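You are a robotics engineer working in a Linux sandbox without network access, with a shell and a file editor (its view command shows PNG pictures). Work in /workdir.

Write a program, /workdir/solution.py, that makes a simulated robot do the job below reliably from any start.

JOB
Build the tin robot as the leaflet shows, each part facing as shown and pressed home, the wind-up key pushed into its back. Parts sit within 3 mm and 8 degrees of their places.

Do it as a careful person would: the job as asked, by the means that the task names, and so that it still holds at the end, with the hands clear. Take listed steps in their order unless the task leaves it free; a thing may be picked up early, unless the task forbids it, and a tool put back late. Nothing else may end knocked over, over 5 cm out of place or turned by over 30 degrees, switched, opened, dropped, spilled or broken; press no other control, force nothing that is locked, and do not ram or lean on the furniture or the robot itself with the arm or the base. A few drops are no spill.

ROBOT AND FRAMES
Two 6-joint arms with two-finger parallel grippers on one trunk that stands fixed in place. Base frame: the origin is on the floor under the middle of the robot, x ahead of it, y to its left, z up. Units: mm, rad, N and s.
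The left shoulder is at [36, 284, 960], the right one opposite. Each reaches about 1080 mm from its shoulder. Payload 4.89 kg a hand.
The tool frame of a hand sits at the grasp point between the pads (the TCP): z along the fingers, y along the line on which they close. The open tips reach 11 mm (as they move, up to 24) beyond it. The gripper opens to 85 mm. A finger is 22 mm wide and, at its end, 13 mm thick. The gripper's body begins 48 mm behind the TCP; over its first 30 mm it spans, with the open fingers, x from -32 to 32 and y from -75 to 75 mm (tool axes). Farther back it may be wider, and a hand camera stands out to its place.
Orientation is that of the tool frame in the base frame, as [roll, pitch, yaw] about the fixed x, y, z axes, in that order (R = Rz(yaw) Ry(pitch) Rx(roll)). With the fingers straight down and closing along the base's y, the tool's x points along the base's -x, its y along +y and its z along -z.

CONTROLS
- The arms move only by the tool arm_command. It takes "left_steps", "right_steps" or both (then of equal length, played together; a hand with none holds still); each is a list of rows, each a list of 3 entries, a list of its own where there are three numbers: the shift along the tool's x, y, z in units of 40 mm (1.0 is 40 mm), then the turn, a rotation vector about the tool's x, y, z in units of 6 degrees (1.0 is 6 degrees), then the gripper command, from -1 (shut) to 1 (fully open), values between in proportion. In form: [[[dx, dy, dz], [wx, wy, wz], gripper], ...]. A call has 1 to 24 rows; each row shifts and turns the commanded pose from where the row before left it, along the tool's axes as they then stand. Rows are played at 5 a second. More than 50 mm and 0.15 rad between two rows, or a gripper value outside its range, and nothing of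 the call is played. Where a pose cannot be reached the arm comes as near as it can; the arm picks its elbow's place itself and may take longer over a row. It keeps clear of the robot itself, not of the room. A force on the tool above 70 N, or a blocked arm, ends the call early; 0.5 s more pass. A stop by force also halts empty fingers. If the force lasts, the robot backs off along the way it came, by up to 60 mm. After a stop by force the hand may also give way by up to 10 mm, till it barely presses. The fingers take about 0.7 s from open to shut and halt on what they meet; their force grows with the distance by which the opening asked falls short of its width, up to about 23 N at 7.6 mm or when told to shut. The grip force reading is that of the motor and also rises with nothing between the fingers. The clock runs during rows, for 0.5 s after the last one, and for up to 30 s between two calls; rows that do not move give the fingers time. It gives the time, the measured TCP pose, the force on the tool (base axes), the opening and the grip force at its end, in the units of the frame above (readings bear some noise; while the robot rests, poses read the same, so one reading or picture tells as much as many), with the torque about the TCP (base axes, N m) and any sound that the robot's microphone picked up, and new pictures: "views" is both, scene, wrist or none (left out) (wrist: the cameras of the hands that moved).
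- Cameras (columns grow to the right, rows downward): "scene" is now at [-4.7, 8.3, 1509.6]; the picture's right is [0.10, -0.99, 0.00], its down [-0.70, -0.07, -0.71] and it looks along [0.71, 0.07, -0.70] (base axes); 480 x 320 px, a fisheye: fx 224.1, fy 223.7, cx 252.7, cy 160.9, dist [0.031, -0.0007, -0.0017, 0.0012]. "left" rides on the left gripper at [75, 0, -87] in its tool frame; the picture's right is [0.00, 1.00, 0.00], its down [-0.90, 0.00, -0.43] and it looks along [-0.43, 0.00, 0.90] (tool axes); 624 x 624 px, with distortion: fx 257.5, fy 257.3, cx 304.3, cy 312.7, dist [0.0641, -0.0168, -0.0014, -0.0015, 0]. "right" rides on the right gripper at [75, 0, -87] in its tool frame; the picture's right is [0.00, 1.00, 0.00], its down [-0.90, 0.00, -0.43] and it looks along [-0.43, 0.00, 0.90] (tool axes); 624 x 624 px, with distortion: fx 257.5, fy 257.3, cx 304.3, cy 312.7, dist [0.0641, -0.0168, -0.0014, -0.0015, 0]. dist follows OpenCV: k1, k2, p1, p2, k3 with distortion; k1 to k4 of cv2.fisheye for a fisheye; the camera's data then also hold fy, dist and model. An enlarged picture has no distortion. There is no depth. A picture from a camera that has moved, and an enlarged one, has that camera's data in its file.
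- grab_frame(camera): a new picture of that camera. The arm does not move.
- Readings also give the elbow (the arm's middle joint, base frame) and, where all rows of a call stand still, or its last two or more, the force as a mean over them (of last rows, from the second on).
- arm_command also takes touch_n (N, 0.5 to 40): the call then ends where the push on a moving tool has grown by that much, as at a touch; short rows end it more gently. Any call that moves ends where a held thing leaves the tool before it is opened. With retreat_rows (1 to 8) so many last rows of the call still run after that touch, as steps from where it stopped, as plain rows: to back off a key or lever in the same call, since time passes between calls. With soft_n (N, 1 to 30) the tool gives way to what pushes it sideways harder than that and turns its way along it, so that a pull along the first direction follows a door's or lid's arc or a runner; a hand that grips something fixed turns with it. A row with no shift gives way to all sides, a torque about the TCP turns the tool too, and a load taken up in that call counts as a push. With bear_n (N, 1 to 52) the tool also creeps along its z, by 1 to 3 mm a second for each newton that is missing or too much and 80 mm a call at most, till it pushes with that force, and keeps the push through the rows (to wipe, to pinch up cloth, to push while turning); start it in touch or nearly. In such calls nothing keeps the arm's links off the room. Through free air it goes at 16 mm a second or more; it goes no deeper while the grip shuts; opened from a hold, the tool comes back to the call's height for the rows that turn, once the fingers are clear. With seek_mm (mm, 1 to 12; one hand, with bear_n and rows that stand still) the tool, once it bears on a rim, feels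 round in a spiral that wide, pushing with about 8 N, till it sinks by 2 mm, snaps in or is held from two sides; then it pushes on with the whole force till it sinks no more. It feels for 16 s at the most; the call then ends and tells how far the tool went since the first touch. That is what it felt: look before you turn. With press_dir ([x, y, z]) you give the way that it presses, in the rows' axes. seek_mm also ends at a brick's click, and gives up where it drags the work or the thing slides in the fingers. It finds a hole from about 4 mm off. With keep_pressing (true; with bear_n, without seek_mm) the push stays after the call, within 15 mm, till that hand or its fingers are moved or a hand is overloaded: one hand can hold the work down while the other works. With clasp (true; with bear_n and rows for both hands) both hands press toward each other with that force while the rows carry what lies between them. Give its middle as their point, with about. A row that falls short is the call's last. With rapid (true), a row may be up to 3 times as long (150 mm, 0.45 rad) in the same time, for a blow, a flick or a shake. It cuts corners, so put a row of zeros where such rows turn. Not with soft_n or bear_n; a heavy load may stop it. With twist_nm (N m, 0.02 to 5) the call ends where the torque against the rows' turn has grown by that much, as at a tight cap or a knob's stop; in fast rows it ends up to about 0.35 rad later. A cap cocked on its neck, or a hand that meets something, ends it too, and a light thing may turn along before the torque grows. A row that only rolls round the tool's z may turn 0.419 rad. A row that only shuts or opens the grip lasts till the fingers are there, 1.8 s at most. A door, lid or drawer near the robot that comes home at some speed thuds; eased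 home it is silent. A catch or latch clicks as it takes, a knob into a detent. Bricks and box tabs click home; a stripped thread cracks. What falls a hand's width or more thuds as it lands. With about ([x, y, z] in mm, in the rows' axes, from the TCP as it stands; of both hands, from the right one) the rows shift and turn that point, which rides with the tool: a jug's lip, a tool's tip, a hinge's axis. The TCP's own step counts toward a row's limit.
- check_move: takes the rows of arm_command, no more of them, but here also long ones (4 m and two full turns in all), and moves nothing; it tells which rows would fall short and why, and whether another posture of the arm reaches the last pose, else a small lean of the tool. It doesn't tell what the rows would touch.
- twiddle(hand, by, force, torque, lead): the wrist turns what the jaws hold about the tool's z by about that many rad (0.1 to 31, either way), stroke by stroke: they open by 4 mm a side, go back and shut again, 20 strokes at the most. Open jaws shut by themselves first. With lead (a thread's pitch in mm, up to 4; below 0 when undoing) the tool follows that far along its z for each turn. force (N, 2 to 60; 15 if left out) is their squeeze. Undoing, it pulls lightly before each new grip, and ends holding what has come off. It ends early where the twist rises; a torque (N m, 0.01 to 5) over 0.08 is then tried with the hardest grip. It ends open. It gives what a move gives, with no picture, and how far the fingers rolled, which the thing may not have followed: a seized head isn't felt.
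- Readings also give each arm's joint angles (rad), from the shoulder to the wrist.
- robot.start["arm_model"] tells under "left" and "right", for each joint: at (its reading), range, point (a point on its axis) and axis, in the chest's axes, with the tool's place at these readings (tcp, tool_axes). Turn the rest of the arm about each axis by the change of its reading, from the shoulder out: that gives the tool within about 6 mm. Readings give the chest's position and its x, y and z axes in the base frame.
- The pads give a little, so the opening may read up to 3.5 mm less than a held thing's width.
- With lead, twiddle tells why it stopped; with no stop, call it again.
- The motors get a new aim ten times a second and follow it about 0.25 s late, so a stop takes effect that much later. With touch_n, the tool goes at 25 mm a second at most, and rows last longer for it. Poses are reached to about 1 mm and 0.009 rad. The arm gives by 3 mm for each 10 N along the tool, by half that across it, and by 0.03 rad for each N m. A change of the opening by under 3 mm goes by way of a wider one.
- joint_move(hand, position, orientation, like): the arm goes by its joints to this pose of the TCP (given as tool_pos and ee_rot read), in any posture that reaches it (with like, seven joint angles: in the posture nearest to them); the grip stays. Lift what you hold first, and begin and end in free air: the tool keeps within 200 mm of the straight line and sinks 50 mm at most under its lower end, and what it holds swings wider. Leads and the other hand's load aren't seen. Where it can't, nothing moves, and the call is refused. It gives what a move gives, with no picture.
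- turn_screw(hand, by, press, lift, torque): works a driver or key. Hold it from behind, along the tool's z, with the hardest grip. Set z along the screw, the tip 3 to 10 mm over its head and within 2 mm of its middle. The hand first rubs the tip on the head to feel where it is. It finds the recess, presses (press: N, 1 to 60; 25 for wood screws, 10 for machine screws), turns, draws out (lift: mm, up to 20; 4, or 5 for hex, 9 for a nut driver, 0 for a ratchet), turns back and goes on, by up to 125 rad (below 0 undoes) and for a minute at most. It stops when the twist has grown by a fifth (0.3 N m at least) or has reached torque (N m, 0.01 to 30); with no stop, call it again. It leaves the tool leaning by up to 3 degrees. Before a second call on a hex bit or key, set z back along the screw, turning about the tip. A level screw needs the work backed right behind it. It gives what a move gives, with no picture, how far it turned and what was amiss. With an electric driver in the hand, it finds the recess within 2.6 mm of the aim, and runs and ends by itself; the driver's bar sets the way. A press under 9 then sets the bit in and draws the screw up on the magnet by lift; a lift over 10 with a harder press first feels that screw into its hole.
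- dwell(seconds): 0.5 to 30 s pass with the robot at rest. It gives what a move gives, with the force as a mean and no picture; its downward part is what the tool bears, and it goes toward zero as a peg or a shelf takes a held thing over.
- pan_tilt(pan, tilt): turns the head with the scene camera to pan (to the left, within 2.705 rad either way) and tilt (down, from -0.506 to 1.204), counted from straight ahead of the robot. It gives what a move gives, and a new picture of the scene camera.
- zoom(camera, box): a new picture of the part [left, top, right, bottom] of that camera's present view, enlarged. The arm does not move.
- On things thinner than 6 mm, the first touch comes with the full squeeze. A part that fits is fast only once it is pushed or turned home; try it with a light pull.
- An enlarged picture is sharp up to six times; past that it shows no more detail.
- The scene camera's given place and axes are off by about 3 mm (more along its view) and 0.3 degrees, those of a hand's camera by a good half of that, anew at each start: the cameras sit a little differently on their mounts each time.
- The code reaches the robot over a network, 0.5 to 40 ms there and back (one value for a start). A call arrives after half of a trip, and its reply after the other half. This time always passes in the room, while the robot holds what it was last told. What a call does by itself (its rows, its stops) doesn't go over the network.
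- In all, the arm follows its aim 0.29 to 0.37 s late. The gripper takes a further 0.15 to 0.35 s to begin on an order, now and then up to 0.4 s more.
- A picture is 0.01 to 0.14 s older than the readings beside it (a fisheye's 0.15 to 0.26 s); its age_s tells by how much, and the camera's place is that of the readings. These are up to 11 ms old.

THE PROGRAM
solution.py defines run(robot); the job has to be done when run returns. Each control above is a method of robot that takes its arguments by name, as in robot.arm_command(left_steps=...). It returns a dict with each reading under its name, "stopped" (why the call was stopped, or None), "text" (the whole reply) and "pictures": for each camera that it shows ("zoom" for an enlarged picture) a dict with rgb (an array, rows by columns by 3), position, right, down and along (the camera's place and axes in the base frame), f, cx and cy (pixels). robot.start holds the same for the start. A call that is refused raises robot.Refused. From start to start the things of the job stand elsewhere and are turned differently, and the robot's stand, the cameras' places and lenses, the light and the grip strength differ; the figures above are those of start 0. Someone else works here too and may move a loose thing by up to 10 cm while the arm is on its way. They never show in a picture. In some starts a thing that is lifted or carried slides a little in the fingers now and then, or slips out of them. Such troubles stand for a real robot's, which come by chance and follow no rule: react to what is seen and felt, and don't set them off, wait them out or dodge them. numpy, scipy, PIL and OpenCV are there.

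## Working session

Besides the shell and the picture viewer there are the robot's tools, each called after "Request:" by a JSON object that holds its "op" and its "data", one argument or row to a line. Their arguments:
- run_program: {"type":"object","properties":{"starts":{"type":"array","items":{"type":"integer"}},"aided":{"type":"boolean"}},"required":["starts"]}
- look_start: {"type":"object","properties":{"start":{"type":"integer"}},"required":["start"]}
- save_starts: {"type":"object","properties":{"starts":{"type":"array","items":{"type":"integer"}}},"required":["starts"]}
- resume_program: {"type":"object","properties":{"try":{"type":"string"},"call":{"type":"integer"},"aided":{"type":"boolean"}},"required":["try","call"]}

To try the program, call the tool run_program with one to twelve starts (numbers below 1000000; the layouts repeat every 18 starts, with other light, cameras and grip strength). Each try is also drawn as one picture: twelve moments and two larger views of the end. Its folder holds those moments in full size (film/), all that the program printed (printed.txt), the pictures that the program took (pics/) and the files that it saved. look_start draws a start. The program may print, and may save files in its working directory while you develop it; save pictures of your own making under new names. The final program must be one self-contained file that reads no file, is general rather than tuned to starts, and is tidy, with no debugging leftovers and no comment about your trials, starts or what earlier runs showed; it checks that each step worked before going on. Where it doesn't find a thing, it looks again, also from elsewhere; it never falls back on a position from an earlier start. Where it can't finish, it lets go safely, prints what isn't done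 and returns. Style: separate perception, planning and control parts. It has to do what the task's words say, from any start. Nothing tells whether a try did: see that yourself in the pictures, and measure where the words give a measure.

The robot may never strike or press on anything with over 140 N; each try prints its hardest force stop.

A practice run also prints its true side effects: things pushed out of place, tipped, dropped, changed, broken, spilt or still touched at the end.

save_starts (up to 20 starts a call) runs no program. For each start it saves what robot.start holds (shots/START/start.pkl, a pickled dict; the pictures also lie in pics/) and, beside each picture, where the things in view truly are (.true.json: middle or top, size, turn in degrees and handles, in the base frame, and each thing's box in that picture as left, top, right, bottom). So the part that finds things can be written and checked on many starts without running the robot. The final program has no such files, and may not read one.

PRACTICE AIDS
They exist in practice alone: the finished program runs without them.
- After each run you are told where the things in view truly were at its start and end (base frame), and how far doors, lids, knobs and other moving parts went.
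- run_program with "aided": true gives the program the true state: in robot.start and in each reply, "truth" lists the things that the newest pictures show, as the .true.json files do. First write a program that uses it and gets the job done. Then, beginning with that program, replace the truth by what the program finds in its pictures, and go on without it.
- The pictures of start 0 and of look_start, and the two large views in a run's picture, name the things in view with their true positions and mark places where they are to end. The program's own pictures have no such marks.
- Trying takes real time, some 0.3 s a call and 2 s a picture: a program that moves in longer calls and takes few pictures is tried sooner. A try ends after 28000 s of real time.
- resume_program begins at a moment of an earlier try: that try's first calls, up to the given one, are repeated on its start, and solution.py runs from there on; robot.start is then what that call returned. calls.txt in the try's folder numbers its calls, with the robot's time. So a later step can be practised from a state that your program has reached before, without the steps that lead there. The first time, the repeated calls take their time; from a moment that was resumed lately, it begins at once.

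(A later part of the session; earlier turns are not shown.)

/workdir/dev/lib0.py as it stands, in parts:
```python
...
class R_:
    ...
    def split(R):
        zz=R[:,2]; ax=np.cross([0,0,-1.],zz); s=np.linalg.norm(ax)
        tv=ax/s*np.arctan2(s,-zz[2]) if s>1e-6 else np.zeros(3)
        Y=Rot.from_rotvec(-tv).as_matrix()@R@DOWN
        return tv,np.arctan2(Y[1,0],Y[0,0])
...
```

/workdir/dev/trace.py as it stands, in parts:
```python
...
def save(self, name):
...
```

Request:
{"op": "run_program", "data": {
  "starts": [10,11,12,13]
}}

```text
start 10: the program ran to its end; ended at 727 s after 370 calls; force stops 0; side effects: none; picture: runs/032_start10/film.png
truly, at the start (base frame, mm): robot foot unit middle [784.0, -163.0, 781.0], turned -92.0 degrees; ribbed leg middle [979.0, 16.0, 767.0], turned 107.0 degrees; ribbed leg middle [719.0, -388.0, 767.0], turned 35.0 degrees; clockwork motor middle [639.0, -166.0, 762.0], turned -142.0 degrees; dial panel middle [827.0, -395.0, 761.0], turned -78.0 degrees; wind-up key middle [796.0, -282.0, 747.0], turned -83.0 degrees; neck collar middle [773.0, -439.0, 744.0], turned -71.0 degrees; toe lamp middle [858.0, -127.0, 747.0], turned 29.0 degrees; toe lamp middle [628.0, 46.0, 747.0], turned 0.0 degrees; hip block middle [817.0, 364.0, 752.0], turned -138.0 degrees; chest shell middle [713.0, -16.0, 771.0], turned -57.0 degrees; shoulder yoke middle [829.0, 60.0, 765.0], turned 92.0 degrees; claw arm middle [788.0, 239.0, 752.0], turned -163.0 degrees; claw arm middle [951.0, -387.0, 752.0], turned 114.0 degrees; robot head middle [910.0, -283.0, 761.0], turned -170.0 degrees; head beacon middle [664.0, -333.0, 749.0], turned -69.0 degrees
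truly, at the end (base frame, mm): robot foot unit middle [721.0, -44.0, 781.0], turned -90.0 degrees; ribbed leg middle [726.0, -66.0, 783.0], turned 169.0 degrees; ribbed leg middle [727.0, -22.0, 783.0], turned 125.0 degrees; clockwork motor middle [727.0, -44.0, 848.0], turned -91.0 degrees; dial panel middle [694.0, -44.0, 859.0], turned -91.0 degrees; wind-up key middle [752.0, -45.0, 855.0], turned -93.0 degrees; neck collar middle [727.0, -44.0, 901.0], turned 29.0 degrees; toe lamp middle [696.0, -66.0, 763.0], turned 25.0 degrees; toe lamp middle [696.0, -22.0, 763.0], turned -33.0 degrees; hip block middle [725.0, -44.0, 822.0], turned -90.0 degrees; chest shell middle [724.0, -44.0, 857.0], turned -91.0 degrees; shoulder yoke middle [727.0, -44.0, 892.0], turned -91.0 degrees; claw arm middle [701.0, 8.0, 884.0], turned -91.0 degrees; claw arm middle [700.0, -96.0, 884.0], turned -90.0 degrees; robot head middle [727.0, -44.0, 927.0], turned -91.0 degrees; head beacon middle [727.0, -44.0, 951.0], turned 38.0 degrees
Not fitted: nothing.
Fitted, but not known to be home: nothing.
parts 18 time 726.9 calls 370 cpu 82

start 11: the program ran to its end; ended at 1066 s after 496 calls; force stops 0; side effects: none; picture: runs/032_start11/film.png
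truly, at the start (base frame, mm): robot foot unit middle [762.0, -28.0, 781.0], turned 160.0 degrees; ribbed leg middle [799.0, 270.0, 767.0], turned -162.0 degrees; ribbed leg middle [1080.0, -339.0, 767.0], turned -145.0 degrees; clockwork motor middle [895.0, -220.0, 762.0], turned -168.0 degrees; dial panel middle [919.0, -357.0, 761.0], turned -140.0 degrees; wind-up key middle [817.0, -167.0, 747.0], turned 53.0 degrees; neck collar middle [681.0, -234.0, 744.0], turned 9.0 degrees; toe lamp middle [749.0, 169.0, 747.0], turned -79.0 degrees; toe lamp middle [844.0, -324.0, 747.0], turned -71.0 degrees; hip block middle [973.0, 411.0, 752.0], turned 64.0 degrees; chest shell middle [969.0, 252.0, 771.0], turned 65.0 degrees; shoulder yoke middle [865.0, 106.0, 765.0], turned -56.0 degrees; claw arm middle [724.0, 78.0, 752.0], turned 91.0 degrees; claw arm middle [733.0, -210.0, 752.0], turned -5.0 degrees; robot head middle [946.0, -126.0, 761.0], turned -126.0 degrees; head beacon middle [708.0, -291.0, 749.0], turned 32.0 degrees
truly, at the end (base frame, mm): robot foot unit middle [728.0, 1.0, 781.0], turned -89.0 degrees; ribbed leg middle [733.0, 22.0, 783.0], turned 43.0 degrees; ribbed leg middle [735.0, -21.0, 783.0], turned -65.0 degrees; clockwork motor middle [734.0, 1.0, 848.0], turned -89.0 degrees; dial panel middle [701.0, 0.0, 859.0], turned -89.0 degrees; wind-up key middle [760.0, 1.0, 855.0], turned -89.0 degrees; neck collar middle [734.0, 0.0, 901.0], turned 87.0 degrees; toe lamp middle [703.0, 22.0, 763.0], turned -58.0 degrees; toe lamp middle [703.0, -22.0, 763.0], turned -57.0 degrees; hip block middle [732.0, 1.0, 822.0], turned -89.0 degrees; chest shell middle [731.0, 1.0, 857.0], turned -89.0 degrees; shoulder yoke middle [734.0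, 1.0, 892.0], turned -89.0 degrees; claw arm middle [709.0, -51.0, 884.0], turned -90.0 degrees; claw arm middle [707.0, 52.0, 884.0], turned -89.0 degrees; robot head middle [734.0, 1.0, 927.0], turned -89.0 degrees; head beacon middle [734.0, 1.0, 951.0], turned 121.0 degrees
Trouble: the leg slipped.
Trouble: the hip slipped.
Trouble: the arm slipped.
Not fitted: nothing.
Fitted, but not known to be home: nothing.
parts 18 time 1065.9 calls 496 cpu 181

start 12: the program ran to its end; ended at 921 s after 443 calls; force stops 0; side effects: none; picture: runs/032_start12/film.png
truly, at the start (base frame, mm): robot foot unit middle [718.0, 14.0, 781.0], turned 103.0 degrees; ribbed leg middle [662.0, 183.0, 767.0], turned 3.0 degrees; ribbed leg middle [920.0, -57.0, 767.0], turned -170.0 degrees; clockwork motor middle [761.0, -215.0, 762.0], turned -16.0 degrees; dial panel middle [787.0, -325.0, 761.0], turned -83.0 degrees; wind-up key middle [753.0, -105.0, 747.0], turned 106.0 degrees; neck collar middle [686.0, -363.0, 744.0], turned -39.0 degrees; toe lamp middle [683.0, 291.0, 747.0], turned -12.0 degrees; toe lamp middle [684.0, -265.0, 747.0], turned 134.0 degrees; hip block middle [802.0, 295.0, 752.0], turned -69.0 degrees; chest shell middle [976.0, 249.0, 771.0], turned -153.0 degrees; shoulder yoke middle [904.0, 65.0, 765.0], turned 111.0 degrees; claw arm middle [898.0, 391.0, 752.0], turned 82.0 degrees; claw arm middle [954.0, -184.0, 752.0], turned 9.0 degrees; robot head middle [817.0, 1.0, 761.0], turned 76.0 degrees; head beacon middle [795.0, 111.0, 749.0], turned -149.0 degrees
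truly, at the end (base frame, mm): robot foot unit middle [709.0, 0.0, 781.0], turned -89.0 degrees; ribbed leg middle [714.0, 21.0, 783.0], turned -70.0 degrees; ribbed leg middle [716.0, -22.0, 783.0], turned -86.0 degrees; clockwork motor middle [715.0, 0.0, 848.0], turned 91.0 degrees; dial panel middle [682.0, -1.0, 859.0], turned -89.0 degrees; wind-up key middle [741.0, 0.0, 855.0], turned -90.0 degrees; neck collar middle [715.0, 0.0, 901.0], turned 63.0 degrees; toe lamp middle [684.0, 21.0, 763.0], turned -28.0 degrees; toe lamp middle [684.0, -23.0, 763.0], turned 92.0 degrees; hip block middle [713.0, 0.0, 822.0], turned -89.0 degrees; chest shell middle [712.0, 0.0, 857.0], turned -89.0 degrees; shoulder yoke middle [715.0, 0.0, 892.0], turned -89.0 degrees; claw arm middle [688.0, 51.0, 884.0], turned -90.0 degrees; claw arm middle [690.0, -53.0, 884.0], turned -89.0 degrees; robot head middle [715.0, -1.0, 927.0], turned -89.0 degrees; head beacon middle [715.0, -1.0, 951.0], turned 127.0 degrees
Trouble: the fingers did not find the leg.
Not fitted: nothing.
Fitted, but not known to be home: nothing.
parts 18 time 921.2 calls 443 cpu 124

start 13: the program ran to its end; ended at 1307 s after 567 calls; force stops 0; side effects: none; picture: runs/032_start13/film.png
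truly, at the start (base frame, mm): robot foot unit middle [807.0, -25.0, 781.0], turned 55.0 degrees; ribbed leg middle [660.0, 34.0, 767.0], turned -45.0 degrees; ribbed leg middle [904.0, 57.0, 767.0], turned -152.0 degrees; clockwork motor middle [847.0, -310.0, 762.0], turned 12.0 degrees; dial panel middle [674.0, -112.0, 761.0], turned 22.0 degrees; wind-up key middle [733.0, -215.0, 747.0], turned 43.0 degrees; neck collar middle [628.0, -215.0, 744.0], turned 158.0 degrees; toe lamp middle [700.0, 368.0, 747.0], turned 3.0 degrees; toe lamp middle [803.0, -115.0, 747.0], turned 38.0 degrees; hip block middle [675.0, 156.0, 752.0], turned -157.0 degrees; chest shell middle [803.0, 255.0, 771.0], turned -46.0 degrees; shoulder yoke middle [929.0, 171.0, 765.0], turned 66.0 degrees; claw arm middle [819.0, 349.0, 752.0], turned -120.0 degrees; claw arm middle [965.0, -199.0, 752.0], turned 48.0 degrees; robot head middle [915.0, -66.0, 761.0], turned 26.0 degrees; head beacon middle [723.0, -49.0, 749.0], turned 101.0 degrees
truly, at the end (base frame, mm): robot foot unit middle [728.0, 16.0, 781.0], turned -90.0 degrees; ribbed leg middle [734.0, 38.0, 783.0], turned -127.0 degrees; ribbed leg middle [735.0, -6.0, 783.0], turned 20.0 degrees; clockwork motor middle [734.0, 16.0, 848.0], turned -89.0 degrees; dial panel middle [702.0, 16.0, 859.0], turned -90.0 degrees; wind-up key middle [760.0, 16.0, 855.0], turned -91.0 degrees; neck collar middle [734.0, 16.0, 901.0], turned -114.0 degrees; toe lamp middle [703.0, -6.0, 763.0], turned -39.0 degrees; toe lamp middle [703.0, 38.0, 763.0], turned 34.0 degrees; hip block middle [733.0, 16.0, 822.0], turned -89.0 degrees; chest shell middle [731.0, 16.0, 857.0], turned -90.0 degrees; shoulder yoke middle [734.0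, 16.0, 892.0], turned -90.0 degrees; claw arm middle [708.0, 68.0, 884.0], turned -90.0 degrees; claw arm middle [709.0, -36.0, 884.0], turned -89.0 degrees; robot head middle [734.0, 16.0, 927.0], turned -90.0 degrees; head beacon middle [734.0, 16.0, 951.0], turned 168.0 degrees
Trouble: the leg slipped.
Trouble: the leg slipped.
Trouble: the motor slipped.
Trouble: the arm slipped.
Trouble: the arm slipped.
Not fitted: nothing.
Fitted, but not known to be home: nothing.
parts 18 time 1307.1 calls 567 cpu 266
```

```bash
cd /workdir; ls runs | tail -12; ls runs/032_start10; wc -l src/*.py; cat build.sh
```

```text
027_start3
027_start4
028_start5
028_start6
029_start7
029_start8
030_start8
031_start9
032_start10
032_start11
032_start12
032_start13
calls.txt
film
film.png
pics
printed.txt
s115.pkl
s139.pkl
s159.pkl
s173.pkl
s192.pkl
s209.pkl
s230.pkl
s247.pkl
s263.pkl
s281.pkl
s295.pkl
s313.pkl
s329.pkl
s347.pkl
s370.pkl
s51.pkl
s61.pkl
s81.pkl
s97.pkl
solution.py
trace.txt
v
   378 src/a_shapes.py
   218 src/b_fit.py
   287 src/c_find.py
   181 src/d_plan.py
   296 src/e_grasp.py
   156 src/f_control.py
   597 src/g_job.py
  2113 total
#!/bin/bash
# build.sh [dev [python lines]]: concatenates src into solution.py, with "dev" also the tracing harness
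cd /workdir; cat src/[a-z]_*.py > dev/core.py; cp dev/core.py solution.py
if [ "$1" = dev ]; then cat dev/trace.py >> solution.py; shift; for l in "$@"; do if [ -f "$l" ]; then cat "$l"; else echo "$l"; fi; done >> solution.py; fi
python3 -m py_compile solution.py
```

View /workdir/runs/032_start10/film.png

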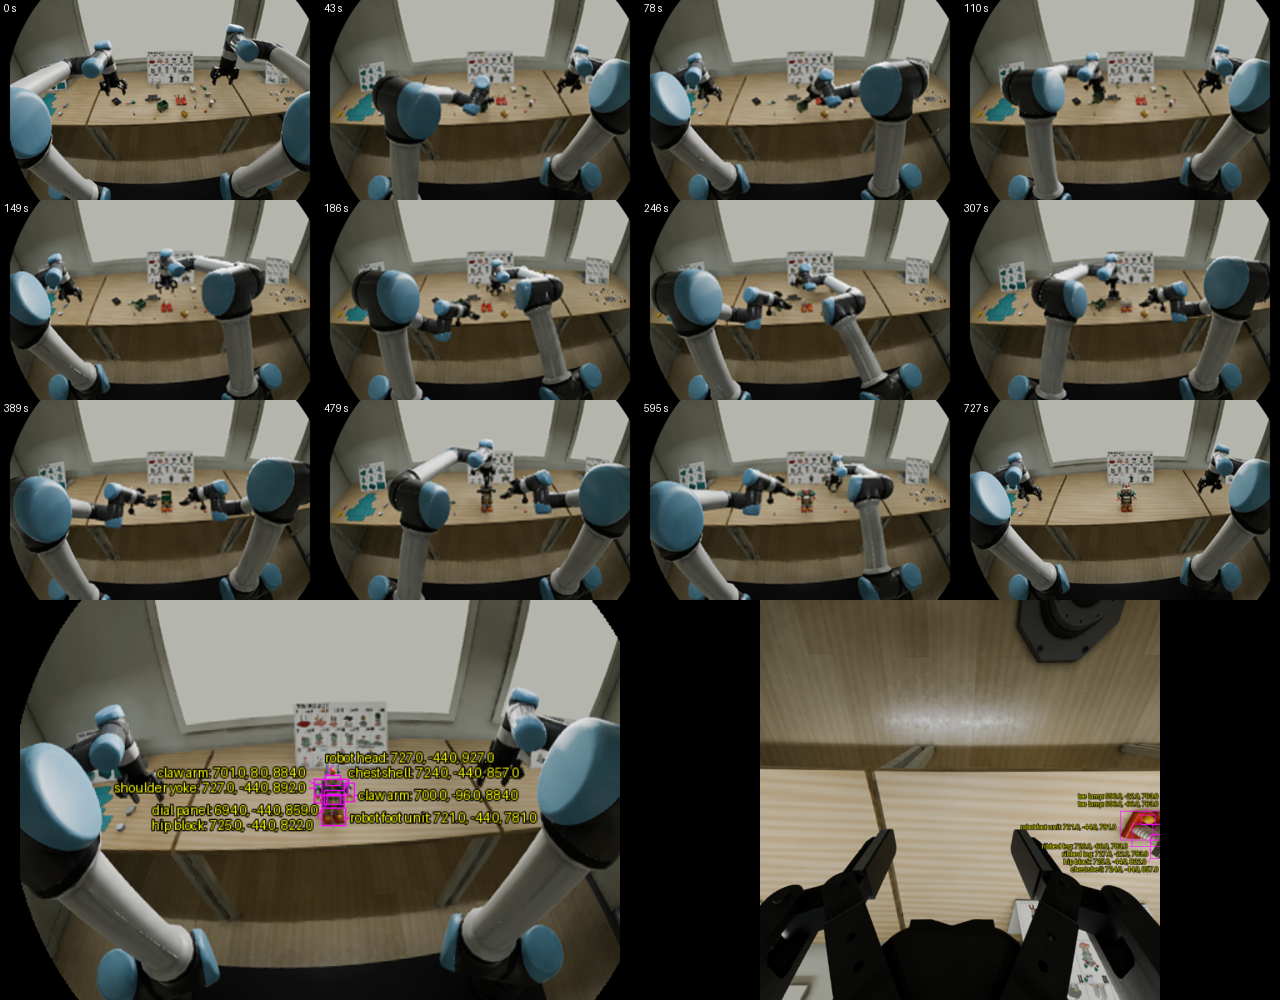

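```bash
cd /workdir; ls runs/032_start10/film; cat runs/032_start1[0-3]/printed.txt | cut -c1-200 | head -40; cat src/g_job.py
```

```text
00_0s.png
01_43s.png
02_78s.png
03_110s.png
04_149s.png
05_186s.png
06_246s.png
07_307s.png
08_389s.png
09_479s.png
10_595s.png
11_727s.png
Not fitted: nothing.
Fitted, but not known to be home: nothing.
parts 18 time 726.9 calls 370 cpu 82
Trouble: the leg slipped.
Trouble: the hip slipped.
Trouble: the arm slipped.
Not fitted: nothing.
Fitted, but not known to be home: nothing.
parts 18 time 1065.9 calls 496 cpu 181
Trouble: the fingers did not find the leg.
Not fitted: nothing.
Fitted, but not known to be home: nothing.
parts 18 time 921.2 calls 443 cpu 124
Trouble: the leg slipped.
Trouble: the leg slipped.
Trouble: the motor slipped.
Trouble: the arm slipped.
Trouble: the arm slipped.
Not fitted: nothing.
Fitted, but not known to be home: nothing.
parts 18 time 1307.1 calls 567 cpu 266


# ---------------------------------------------------------------------- job

TILES = ((675, 410), (950, 410), (950, 140), (675, 140))
CAMERA_SLACK = (2.0, 2.0, 3.0, 0.006, 0.006, 0.006, 0.003)
CAMERA_DRIFT = (0.3, 0.3, 0.3, 0.002, 0.002, 0.002, 1e-4)
TOY_SLACK = (2, 2, 0.2, 2e-3, 2e-3, 0.04)
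HELD_SLACK = (0.7, 0.5, 0.8, 0.008, 0.015, 0.015)
SLID_SLACK = (3, 0.5, 4, 0.01, 0.12, 0.02)
SEATED_SLACK = (0.4, 0.4, 0.4, 0.03, 0.03, 0.04)
PART_SEEN, TOY_SEEN, PART_KNOWN = 0.3, 0.24, 0.17
SIDE_YAWS = ((2.3, 1.9, 1.5), (0.8, 1.2, 0.3), (-0.8, -1.2, -0.3), (-2.3, -1.9, -1.5))
HOVER = 14.0
PATIENCE = 8


def overlook(point):
    """A tool pose from which the camera sees the table far around a point."""
    eye = (viewpoint(np.asarray(point, float), 0, np.radians(70), 400) @ CAMERA_IN_TOOL)[:3, 3]
    tool = tool_at((0, 0, 0), 0, np.radians(20))
    return shift(*eye - apply(tool, CAMERA_IN_TOOL[:3, 3])) @ tool


def around(point, radius):
    """A test of whether points lie within a distance of this one, seen from above."""
    return lambda points: norm((points - point)[..., :2], axis=-1) < radius


class Traveller:
    """Gets the hands about, clear of the things and of each other."""

    def __init__(self, robot):
        self.body = Body(robot)
        self.hands = self.body.hands
        self.world = None

    def obstacles(self):
        return Boxes.join([self.world.obstacles(), OVER_PARTS])

    def route(self, hand, start, goal):
        bulk = hand.other.bulk
        obstacles = Boxes.join([self.obstacles(), bulk])
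        if (clearance(hand.name, goal, hand.carried, bulk) or 0) <= 8:
            return None
        pace, lanes = (25, self.world.lanes(start, goal, hand.load)) if hand.load else (45, ())
        return find_route(hand.name, start, goal, hand.carried, obstacles, pace, lanes)

    def travel(self, hand, goal, lift=False):
        """Go to a pose above the loose parts, if asked after rising straight up; returns whether there was a way."""
        rise = between(hand.tool, LIFT @ hand.tool, 25) if lift else []
        path = self.route(hand, rise[-1] if lift else hand.tool, goal)
        if path and hand.play(rise + rise[-1:] + path + [goal] * 2):
            raise Trouble(f'the {hand.name} hand was stopped on its way')
        return bool(path)

    def go(self, hand, goal, lift=False):
        """Travel, with the other hand making way if need be."""
        if not (self.travel(hand, goal, lift) or self.park(hand.other) and self.travel(hand, goal, lift)):
            raise Trouble(f'the {hand.name} hand has no free way')

    def park(self, hand):
        goal = tool_at((560, hand.sign * 520, 1020))
        return np.abs(goal - hand.tool)[:3, 3].max() < 20 or self.travel(hand, goal)

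    def can_stand(self, hand, tool):
        """Whether an empty hand has room to open at a pose, the other hand aside."""
        boxes = Boxes.join([hand.carried, hand_boxes(OPEN)])
        return strain(hand.name, tool) is not None and clearance(hand.name, tool, boxes, self.obstacles()) > 20

    def headroom(self, hand, tool):
        """How far above a pose the hand is clear of the toy and of whatever may stand on the table."""
        obstacles = Boxes.join([boxes_of(self.world.toy), OVER_PARTS])
        return next((z for z in range(0, 240, 4) if hand.carried.at(shift(z=z) @ tool).gap(obstacles) > 13.5), 0)

    def take_stand(self, hands, target, angles, distance, blockers):
        """Stand one of the hands where it sees a point, from the first of the angles (yaw, elevation) that serves."""
        ring, options = lathe([(12, 4)], target, sides=8), []
        for rank, ((yaw, elevation), hand) in enumerate(itertools.product(angles, hands)):
            pose = viewpoint(target, yaw, elevation, distance)
            if self.can_stand(hand, pose):
                eye = (pose @ CAMERA_IN_TOOL)[:3, 3]
                hidden = sum(t.shape.hides(apply(inv(t.pose), ring), apply(inv(t.pose), eye)).sum() for t in blockers)
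                options.append((rank / len(hands) + 2 * hidden, hand, pose))
        for _, hand, pose in sorted(options, key=lambda option: option[0]):
            if np.abs(pose - hand.tool)[:3, 3].max() < 15 or self.travel(hand, pose) or \
                    len(hands) > 1 and self.park(hand.other) and self.travel(hand, pose):
                hand.fingers(OPEN)
                return hand
        return None

    def nearest_first(self, point):
        return sorted(self.hands.values(), key=lambda hand: -hand.sign * point[1])


class Observer(Traveller):
    """Takes pictures from fitting places and keeps the world up to date with them."""

    surveyed = False

    def wide_views(self):
        """Pictures of the whole table, taken with both hands."""
        if self.world:
            for hand in self.hands.values():
                self.go(hand, overlook((TILES[0][0], hand.sign * TILES[0][1], TABLE_Z)))
                hand.fingers(OPEN)
        views = []
        for x, y in TILES:
            points = {name: (x, hand.sign * y, TABLE_Z) for name, hand in self.hands.items()}
            self.body.together({name: overlook(point) for name, point in points.items()})
            views += [self.hands[name].look(point, 205) for name, point in points.items()]
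        return views

    def close_view(self, thing, yaws, radius):
        """A list with a close picture of a loose part, taken toward one of the yaws; empty if no hand gets there."""
        angles = itertools.product(yaws, (0.7, 0.95))
        hand = self.take_stand(self.nearest_first(thing.middle), thing.middle, angles, 220, self.world.others(thing))
        return [hand.look(thing.middle, radius)] if hand else []

    def look_around(self):
        """Find everything anew; what is missing is sought from other sides as well."""
        views = self.wide_views()
        if not self.surveyed:
            self.survey(views)
        self.update(views)
        for contest in (False, True, False):
            self.search(views, contest)
        for (x, y), side in itertools.product(TILES[::-1], SIDES):
            point, aside = np.array([x, side * y, TABLE_Z]), np.random.default_rng().choice(SIDES)
            angles = itertools.product((aside, -aside, aside / 2), (1.0, 0.8))
            if self.world.missing and (hand := self.take_stand(self.nearest_first(point), point, angles, 400, ())):
                self.search([hand.look(point, 190)])

    def survey(self, views):
        """Find the parts, correct both cameras on them, and tell fronts from backs."""
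        self.world = world = World(Room(views))
        world.loose += find_parts(views, PARTS, world.room.holds)
        self.calibrate(views)
        self.calibrate(views + [view for hand in self.hands.values() for view in self.circle(hand)])
        for thing in world.loose:
            self.tell_front(thing)
        self.surveyed = True

    def calibrate(self, views):
        fit([on_its_rest(thing, 5, 0.1) for thing in self.world.loose], views, camera_slack=CAMERA_SLACK, reach=4.0, gap=2.0)
        for view in views:
            self.hands[view.camera].error = view.error

    def circle(self, hand):
        """Close pictures of one large part from several sides, or of another if that one is gone."""
        def stands(thing):
            poses = [viewpoint(thing.middle, yaw, elevation, distance) for yaw, elevation, distance in
                     ((np.pi / 2, 0.95, 190), (0, 0.7, 200), (-np.pi / 2, 0.95, 190), (np.pi, 1.15, 250))]
            return sorted((pose for pose in poses if self.can_stand(hand, pose)), key=lambda p: solve_arm(hand.name, p)[0][5])

        views, large = [], [thing for thing in self.world.loose if thing.kind not in ROUND]
        large.sort(key=lambda thing: -len(stands(thing)) - thing.shape.radius / 50 - hand.sign * thing.middle[1] / 400)
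        for target in large[:3]:
            for pose in stands(target):
                self.go(hand, pose)
                view = hand.look(target.middle, 100)
                if polish(Thing(target.kind, target.pose), [view], self.world.others(target)) < 0.45:
                    break
                views.append(view)
            else:
                break
        return views

    def tell_front(self, thing):
        """Look squarely at the front or back of a part that is nearly alike on both."""
        if thing.kind not in BADGES or not thing.upright:
            return
        others, ways = self.world.others(thing), (thing, turned_round(thing))
        for asides in ((0.2, -0.2), (0.7, -0.7), (1.1, -1.1)):
            yaws = [yaw_of(thing.pose) - side * np.pi / 2 + aside for aside in asides for side in SIDES]
            for view in self.close_view(thing, yaws, 2 * thing.shape.radius):
                for way in ways:
                    polish(way, [view], others)
                lead = badge_evidence(ways[0], view, others) - badge_evidence(ways[1], view, others)
                if abs(lead) > 0.15:
                    thing.pose = ways[int(lead < 0)].pose
                    return

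    def update(self, views):
        """Measure the toy again, and forget the loose parts that are no longer in their places."""
        def tried(stand):
            toy = Group(toy_at(stand, len(world.toy)), (6, 6, 0.01, 1e-4, 1e-4, 0.1))
            seek(toy, views, world.loose)
            fit([toy], views, world.loose, reach=0.9, gap=2.0)
            return toy.share, toy.things

        world = self.world
        world.hunches.clear()
        if len(world.toy) == 1:
            world.loose.append(world.toy.pop())
        if world.toy:
            fits = [tried(on_table(*world.stand[:2, 3], yaw_of(world.stand)))]
            if fits[0][0] < PART_SEEN:
                seeds = [p for view in views for p in proposals(view, ['feet'], around(world.stand[:3, 3], 160))]
                seeds.sort(key=lambda seed: -seed[0])
                fits += [tried(feet.pose @ turn(z=flip)) for _, feet in seeds[:5] for flip in (0, np.pi)]
            world.toy = max(fits, key=lambda found: found[0])[1]
        world.loose = [thing for thing in world.loose if polish(thing, views, world.others(thing)) > 0.55]

    def search(self, views, contest=False):
        """Look for the missing parts, if asked also where loose ones are believed to be."""
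        world = self.world
        known = world.toy + world.hunches + ([] if contest else world.loose)
        for find in find_parts(views, world.missing.elements(), world.room.holds, known, toppled=True):
            self.examine(find)

    def examine(self, find):
        """Make out from all round what lies where a part seems to be, and how it lies."""
        world = self.world
        world.loose = [thing for thing in world.loose if not overlaps(find, [thing])]
        close = [view for yaws in SIDE_YAWS for view in self.close_view(find, yaws, max(75, 2 * find.shape.radius))]
        thing, sureness = identify(close, sorted(world.missing), around(find.middle, 55), world.things)
        if sureness > PART_KNOWN and lies_within(thing, world.room.holds):
            world.loose.append(thing)
            self.tell_front(thing)
        else:
            world.hunches.append(find)

    def sight(self, hand, thing):
        """Measure a part on the table from close by; one that is not there is forgotten."""
        view, group = hand.look(thing.middle, thing.shape.radius + 18), on_its_rest(thing, 2.0, 0.05)
        seek(group, [view], self.world.things, 600)
        fit([group], [view], self.world.things, reach=0.5)
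        if group.share < PART_SEEN:
            self.world.loose.remove(thing)
            raise Trouble(f'the {thing.kind} is not where it should be')

    def watch(self, hand, step):
        """Stand a free hand where its camera sees a step's seat from the side."""
        seat = (self.world.stand @ withdrawn(step, step.depth))[:3, 3]
        azimuths = (100, 85, 70) if step.kind == 'key' else (45, 60, 30, 75)
        angles = np.radians(list(itertools.product(azimuths, (20, 32)))) * (-hand.sign, 1)
        self.take_stand([hand], seat, angles, 290, self.world.loose)

    def toy_group(self, step):
        """The toy, set level about a step's seat, as a group that may have slid, most of all along a sideways push."""
        world, seat = self.world, step.seat[:3, 3]
        stand = on_table(*apply(world.stand, seat)[:2], yaw_of(world.stand)) @ shift(-seat[0], -seat[1])
        world.toy = toy_at(stand, len(world.toy))
        return Group(world.toy, np.add(TOY_SLACK, (0, 2 * step.side[1], 0, 0, 0, 0)), stand)

    def line_up(self, hand, step):
        """Measure the toy and a hand's load with both cameras."""
        load, toy = hand.load, self.toy_group(step)
        load.pose = hand.tool @ hand.hold
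        point = ((self.world.stand @ withdrawn(step, step.depth - 10))[:3, 3] + load.middle) / 2
        views = [each.look(point, max(60, norm(load.middle - point) + load.shape.radius + 8)) for each in (hand, hand.other)]
        blockers, part = self.world.things + [load], Group([load], HELD_SLACK, hand.tool)
        seek(toy, views, blockers, 600)
        seek(part, views, blockers, 600)
        fit([toy, part], views, blockers, CAMERA_DRIFT, reach=0.9)
        slid = Group([Thing(load.kind, load.pose)], SLID_SLACK, hand.tool @ shift(z=fingertip(hand.width) - 8))
        seek(slid, views, self.world.things)
        fit([slid], views, self.world.things, reach=0.9)
        if slid.share > part.share + 0.05:
            part, load.pose = slid, slid.things[0].pose
        if toy.share < TOY_SEEN or part.share < PART_SEEN:
            raise Trouble(f'the toy or the held {load.kind} is not as expected')
        hand.hold = inv(hand.tool) @ load.pose

    def shortfalls(self, views, indices):
        """How far these parts of the toy are short of their seats; None for one that is not seen."""
        world, toy, results = self.world, self.toy_group(STEPS[indices[0]]), []
        seek(toy, views, world.things, 600)
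        fit([toy], views, world.things, reach=0.9, gap=1.5)
        for step, thing in ((STEPS[k], world.toy[k]) for k in indices):
            copy = Thing(thing.kind, world.stand @ withdrawn(step, 1.5))
< truncated lines 306-310 >
...           way = (copy.middle - thing.middle) @ world.stand[:3, :3]
            results.append(way @ step.side if part.share >= PART_SEEN else None)
        return results

    def inspect(self, watcher):
        """How far the toy's newest part is short of its seat, or None; in doubt the other hand looks as well."""
        index, views = len(self.world.toy) - 1, []
        for hand in (watcher, watcher.other):
            self.watch(hand, STEPS[index])
            thing = self.world.toy[index]
            views.append(hand.look(thing.middle, max(60, thing.shape.radius + 20)))
            short, = self.shortfalls(views, [index])
            if short is not None and short < 1.5:
                break
        return short


class Handler(Observer):
    """Takes parts from the table and sets them down."""

    def take(self, thing, grasp):
        hand = self.hands[grasp.hand]
        thing.pose, hand.asked = grasp.pose, grasp.opening
        self.go(hand, LIFT @ thing.pose @ grasp.grip)
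        self.sight(hand, thing)
        tool = thing.pose @ grasp.grip
        if hand.glide((shift(z=LIFT[2, 3] - 8) @ tool, 12), (tool, 5), touch_n=6):
            raise Trouble(f'something is in the way of the {thing.kind}')
        hand.settle(tool, 0.8)
        self.world.loose.remove(thing)
        for width in (grasp.width - 10, 0) if grasp.width > 30 else (0,):
            hand.fingers(width)
            if not -3.5 < hand.width - grasp.width < 2.5:
                hand.fingers(grasp.opening)
                self.world.misses.append(grasp.grip)
                raise Trouble(f'the fingers did not find the {thing.kind}')
        missed = (inv(hand.tool) @ tool)[:3, 3]
        hand.load, hand.grasp, hand.hold = thing, grasp, shift(missed[0], 0, missed[2]) @ inv(grasp.grip)
        return hand

    def put_down(self, hand, pose, lift=True):
        """Lower the load to a pose on the table and let go; returns False if something else is there."""
        thing, tool = hand.load, pose @ inv(hand.hold)
        self.go(hand, LIFT @ tool, lift)
        legs = ((LIFT[2, 3] - 8, 12), (8, 5), (-30, 2))
        hand.glide(*((shift(z=z) @ tool, pace) for z, pace in legs), touch_n=3)
        if hand.tool[2, 3] > tool[2, 3] + 14:
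            hand.glide((LIFT @ tool, 20))
            return False
        thing.pose = shift(*(hand.tool - tool)[:2, 3]) @ pose
        hand.let_go(hand.grasp.opening, LIFT[2, 3])
        if thing.resting:
            self.world.loose.append(thing)
            self.sight(hand, thing)
        else:
            self.look_around()
        return True

    def move(self, thing, grasp, pose):
        toppled = not thing.upright
        if not self.put_down(self.take(thing, grasp), pose):
            raise Trouble(f'something stands where the {thing.kind} was to go')
        if toppled and thing.upright and thing in self.world.loose:
            self.examine(thing)

    def nudge(self, thing):
        """Push a part that cannot be taken, or made out, a little aside, and look how it lies then."""
        plan = self.world.plan_nudge(thing)
        if not plan:
            raise Trouble(f'there is no way to get at the {thing.kind}')
        name, start, end = plan
        hand = self.hands[name]
        hand.fingers(0)
        self.go(hand, LIFT @ start)
        if not hand.glide((shift(z=LIFT[2, 3] - 8) @ start, 12), (start, 5), touch_n=4):
            hand.glide((end, 5), touch_n=8)
        hand.rise(LIFT[2, 3])
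        self.world.loose = [other for other in self.world.loose if other is not thing]
        self.look_around()

    def set_free(self, hand):
        """Get a hand that met trouble up into free air, and empty."""
        if height := self.headroom(hand, hand.tool):
            hand.rise(height)
        if not hand.load:
            return
        hand.load.pose, blocked = hand.tool @ hand.hold, []
        spots = self.world.free_spots(hand.load, laid(hand.load.kind, hand.grasp.pose))
        for pose in itertools.chain.from_iterable(spots):
            room = access(hand.name, pose @ inv(hand.hold), hand.grasp.opening, self.world.obstacles())
            if room > 6 and all(norm((pose - other)[:2, 3]) > 90 for other in blocked):
                if self.put_down(hand, pose, lift=False):
                    return
                blocked.append(pose)
        hand.glide((shift(z=TABLE_Z - hand.tool[2, 3]) @ hand.tool, 5), touch_n=3)
        hand.let_go(hand.grasp.opening, LIFT[2, 3])

    def clear_site(self):
        for thing in self.world.in_the_way():
            if plan := self.world.plan_betterment(thing):
                self.move(*plan)


class Builder(Handler):
    """Carries out the steps in their order, checking each."""

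    def __init__(self, robot):
        super().__init__(robot)
        self.doubts = set()

    def loose(self, kind):
        """The loose parts of a kind, upright ones first; with none, something that may be one is nudged."""
        for hunch in [hunch for hunch in self.world.hunches if hunch.kind == kind][:1]:
            if not any(thing.kind == kind for thing in self.world.loose):
                self.nudge(hunch)
        parts = [thing for thing in self.world.loose if thing.kind == kind]
        if not parts:
            raise Trouble(f'the {kind} is not to be seen')
        return sorted(parts, key=lambda thing: not thing.upright)

    def make_handier(self, thing):
        if plan := self.world.plan_betterment(thing):
            self.move(*plan)
        else:
            self.nudge(thing)

    def lay_foundation(self):
        """Stand the foot unit on the site, facing the robot."""
        world = self.world
        for _ in range(5):
            feet, = self.loose('feet')
            off = inv(world.site) @ feet.pose
            if norm(off[:3, 3]) < 10 and norm(rotvec(off)) < 0.1:
                world.loose.remove(feet)
                world.toy.append(feet)
                return
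            askew = [world.site @ turn(z=yaw) for yaw in YAWS[1:]]
            if plan := world.plan_move(feet, np.eye(4), [[world.site], askew]):
                self.move(feet, *plan)
            else:
                self.make_handier(feet)
        raise Trouble('the foot unit cannot be brought to the site')

    def fetch(self, step):
        """Take a part for a step, first standing it up or moving it to a better place if need be."""
        for _ in range(5):
            parts = self.loose(step.kind)
            options = [(cost, thing, grasp) for thing in parts for cost, grasp in self.world.fitting_grasps(thing, step)]
            if options:
                _, thing, grasp = min(options, key=lambda option: option[0])
                self.watch(self.hands[grasp.hand].other, step)
                return self.take(thing, grasp)
            self.make_handier(parts[0])
        raise Trouble(f'the {step.kind} cannot be gripped for fitting')

    def aim(self, hand, step, distance):
        """The tool pose that holds the load so far short of its seat; a panel keeps off the chest till it is low."""
        off = shift(y=-4) if step.kind == 'panel' and distance > step.depth + 8 else np.eye(4)
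        return self.world.stand @ off @ withdrawn(step, distance) @ inv(hand.hold)

    def short(self, hand, step):
        """How far a hand's load is short of its seat."""
        return (inv(self.world.stand) @ hand.tool @ hand.hold - step.seat)[:3, 3] @ step.side

    def present(self, hand, step):
        """Bring the load to just before its seat."""
        hover = self.aim(hand, step, step.depth + HOVER)
        height = self.headroom(hand, hover) if step.side[2] else 0
        self.go(hand, shift(z=height) @ hover, lift=True)
        if height:
            hand.glide((shift(z=height - 4) @ hover, 12), (hover, 5), touch_n=4)
        self.watch(hand.other, step)

    def lower_in(self, hand, step):
        """Ease the load down into its seat, nudging it past a rim; returns whether it is well in."""
        enough = min(step.depth - 3, 9) if step.catch else 4
        for _ in range(3):
            stages = ((step.depth - 3, 1.5), (2.5, 4), (-0.7, 1.5))
            hand.glide(*((self.aim(hand, step, distance), pace) for distance, pace in stages
                         if distance < self.short(hand, step) - 0.5), touch_n=3)
            before = self.short(hand, step)
            if before > enough:
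                hand.bear(6)
            if not enough < self.short(hand, step) < before - 2:
                break
        return self.short(hand, step) <= enough

    def slide_in(self, hand, step):
        """Push the load in from the side, looking after each stage, as the toy may slide; returns whether it is home."""
        for distance in (step.depth / 2, -1, -1):
            hand.glide((self.aim(hand, step, distance), 2), touch_n=3)
            self.line_up(hand, step)
            if not 1.2 < self.short(hand, step) < step.depth - 14:
                break
        return self.short(hand, step) < 2.2

    def insert(self, hand, step):
        """Line the load up and put it in, or else draw it back; returns whether it is in."""
        done = False
        try:
            self.line_up(hand, step)
            hand.settle(self.aim(hand, step, step.depth + 3))
            done = self.lower_in(hand, step) if step.side[2] else self.slide_in(hand, step)
        finally:
            way = step.depth + HOVER - self.short(hand, step)
            if not done and hand.load and way > 2:
                hand.glide((shift(*self.world.stand[:3, :3] @ step.side * way) @ hand.tool, 6))
        return done

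    def fit_part(self, step):
        """Fetch a part, put it in and press it home; returns the hand, now empty."""
        hand = self.fetch(step)
        self.present(hand, step)
        self.body.sounds.clear()
        if not any(self.insert(hand, step) for _ in range(3)):
            raise Trouble(f'the {step.kind} does not go in')
        for force in (7, 12, 15):
            if force <= step.catch and 'snap' not in self.body.sounds:
                hand.bear(force)
        self.world.toy = toy_at(self.world.stand, len(self.world.toy) + 1)
        hand.let_go(hand.grasp.width + 12, 50)
        return hand

    def push(self, step, force):
        """Press a part of the toy down with the fingertips; returns the hand."""
        grip = GRIPS[step.kind]
        width = grip.width - 14 if grip.width > 20 else 0
        top = self.world.stand @ step.seat @ shift(grip.x, grip.y, SHAPES[step.kind].high[2] + fingertip(width))
        options = [(hand, top @ across(grip.axis, flip)) for hand in self.hands.values() for flip in (0, np.pi)]
        hand, tool = min(options, key=lambda option: strain(option[0].name, option[1]) or np.inf)
        hand.asked = width
        height = max(self.headroom(hand, tool), 28)
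        self.go(hand, shift(z=height) @ tool)
        hand.glide((shift(z=height - 4) @ tool, 12), (shift(z=10) @ tool, 4), (shift(z=-12) @ tool, 2), touch_n=3)
        hand.bear(force)
        hand.glide((shift(z=height) @ tool, 12))
        return hand

    def secure(self, hand, step):
        """See that the toy's newest part is home, pushing it if need be; returns whether it is, or None if it is not seen."""
        forces = [0.7 * step.catch, step.catch] if step.catch else [6] * step.side[2]
        while (short := self.inspect(hand.other)) is not None:
            home = short < 2 and ('snap' in self.body.sounds or not step.catch)
            if home or not forces:
                return home
            hand = self.push(step, forces.pop(0))
        return None

    def do_step(self):
        world, index = self.world, len(self.world.toy)
        step, home = STEPS[index], None
        if step.kind in world.missing:
            # A part that slipped may have fallen into its seat.
            world.toy = toy_at(world.stand, index + 1)
            home = self.secure(self.nearest_first((world.stand @ step.seat)[:3, 3])[0], step)
            del world.toy[index + (home is not None):]
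        if home is None:
            home = self.secure(self.fit_part(step), step)
        if home is None:
            del world.toy[index:]
            self.look_around()
            if step.kind not in world.missing or len(world.toy) < index:
                raise Trouble(f'the {step.kind} did not stay in its seat')
            world.toy = toy_at(world.stand, index + 1)
        if not home:
            self.doubts.add(index)
        if 'pop' in self.body.sounds:
            for central in [s for s in STEPS[:index + 1] if s.catch and s.seat[0, 3] == 0][-1:]:
                self.push(central, 20)

    def review(self):
        """Look at the finished toy from both sides, and note what stands out of its seat."""
        middle, views = apply(self.world.stand, (0, 0, 120)), []
        for hand, azimuths in zip(self.hands.values(), ((-40, -55), (95, 80))):
            if self.take_stand([hand], middle, np.radians(list(itertools.product(azimuths, (20, 32)))), 340, ()):
                views.append(hand.look(middle, 135))
        indices = [k for k in range(1, len(STEPS)) if PARTS[k] not in ('motor', 'collar')]
        self.doubts.update(k for k, short in zip(indices, self.shortfalls(views, indices)) if short and short > 3)

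    def work(self, mistrust):
        """Build on from whatever state things are in; with mistrust, the next part is made out anew."""
        if self.world:
            for hand in self.hands.values():
                self.set_free(hand)
            if mistrust:
                self.world.loose = [thing for thing in self.world.loose if thing.kind not in PARTS[self.built:][:1]]
        self.look_around()
        if self.world.site is None:
            self.world.choose_site()
        self.clear_site()
        if not self.world.toy:
            self.lay_foundation()
        while len(self.world.toy) < len(STEPS):
            self.do_step()
        self.review()

    @property
    def built(self):
        return len(self.world.toy) if self.world else 0

    def build(self):
        """Work till the toy is done, or till trouble has come too often at one step; then withdraw and report."""
        troubles = collections.Counter()
        try:
            while troubles[self.built] < PATIENCE:
                try:
                    self.work(mistrust=troubles[self.built] > 1)
                    break
                except (Trouble, ValueError) as trouble:
                    print(f'Trouble: {trouble}.')
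                    troubles[self.built] += 1
        finally:
            for action, hand in itertools.product((self.set_free, self.park), self.hands.values() if self.world else ()):
                with contextlib.suppress(Trouble):
                    action(hand)
            print(f'Not fitted: {", ".join(PARTS[self.built:]) or "nothing"}.')
            print(f'Fitted, but not known to be home: {", ".join(PARTS[k] for k in sorted(self.doubts)) or "nothing"}.')


def run(robot):
    Builder(robot).build()
```

```bash
cd /workdir; for s in 10 11 12 13; do ls runs/032_start$s/pics | grep png | tail -4; done; cat > dev/ends.py <<'EOF'
import sys, glob, os
from PIL import Image, ImageDraw
rows=[]
for d in sys.argv[1:]:
    fs=sorted(glob.glob(d+'/pics/*.png'), key=lambda f:int(os.path.basename(f).split('_')[0]))
    z=[f for f in fs if 'zoom' in f][-2:]
    rows.append((d,z))
S=480
cols=4
n=sum(len(z) for _,z in rows)
im=Image.new('RGB',(S*cols,S*((n+cols-1)//cols)))
k=0
for d,z in rows:
    for f in z:
        p=Image.open(f).convert('RGB'); p.thumbnail((S,S))
        ImageDraw.Draw(p).text((4,4),os.path.basename(d),fill=(255,255,0))
        im.paste(p,(S*(k%cols),S*(k//cols))); k+=1
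im.save('/tmp/ends.png')
EOF
python3 dev/ends.py runs/032_start1[0-3]
```

```text
402_zoom.png
407_zoom.png
409_zoom.png
412_zoom.png
535_zoom.png
540_zoom.png
542_zoom.png
545_zoom.png
475_zoom.png
483_zoom.png
486_zoom.png
488_zoom.png
608_zoom.png
613_zoom.png
615_zoom.png
618_zoom.png
```

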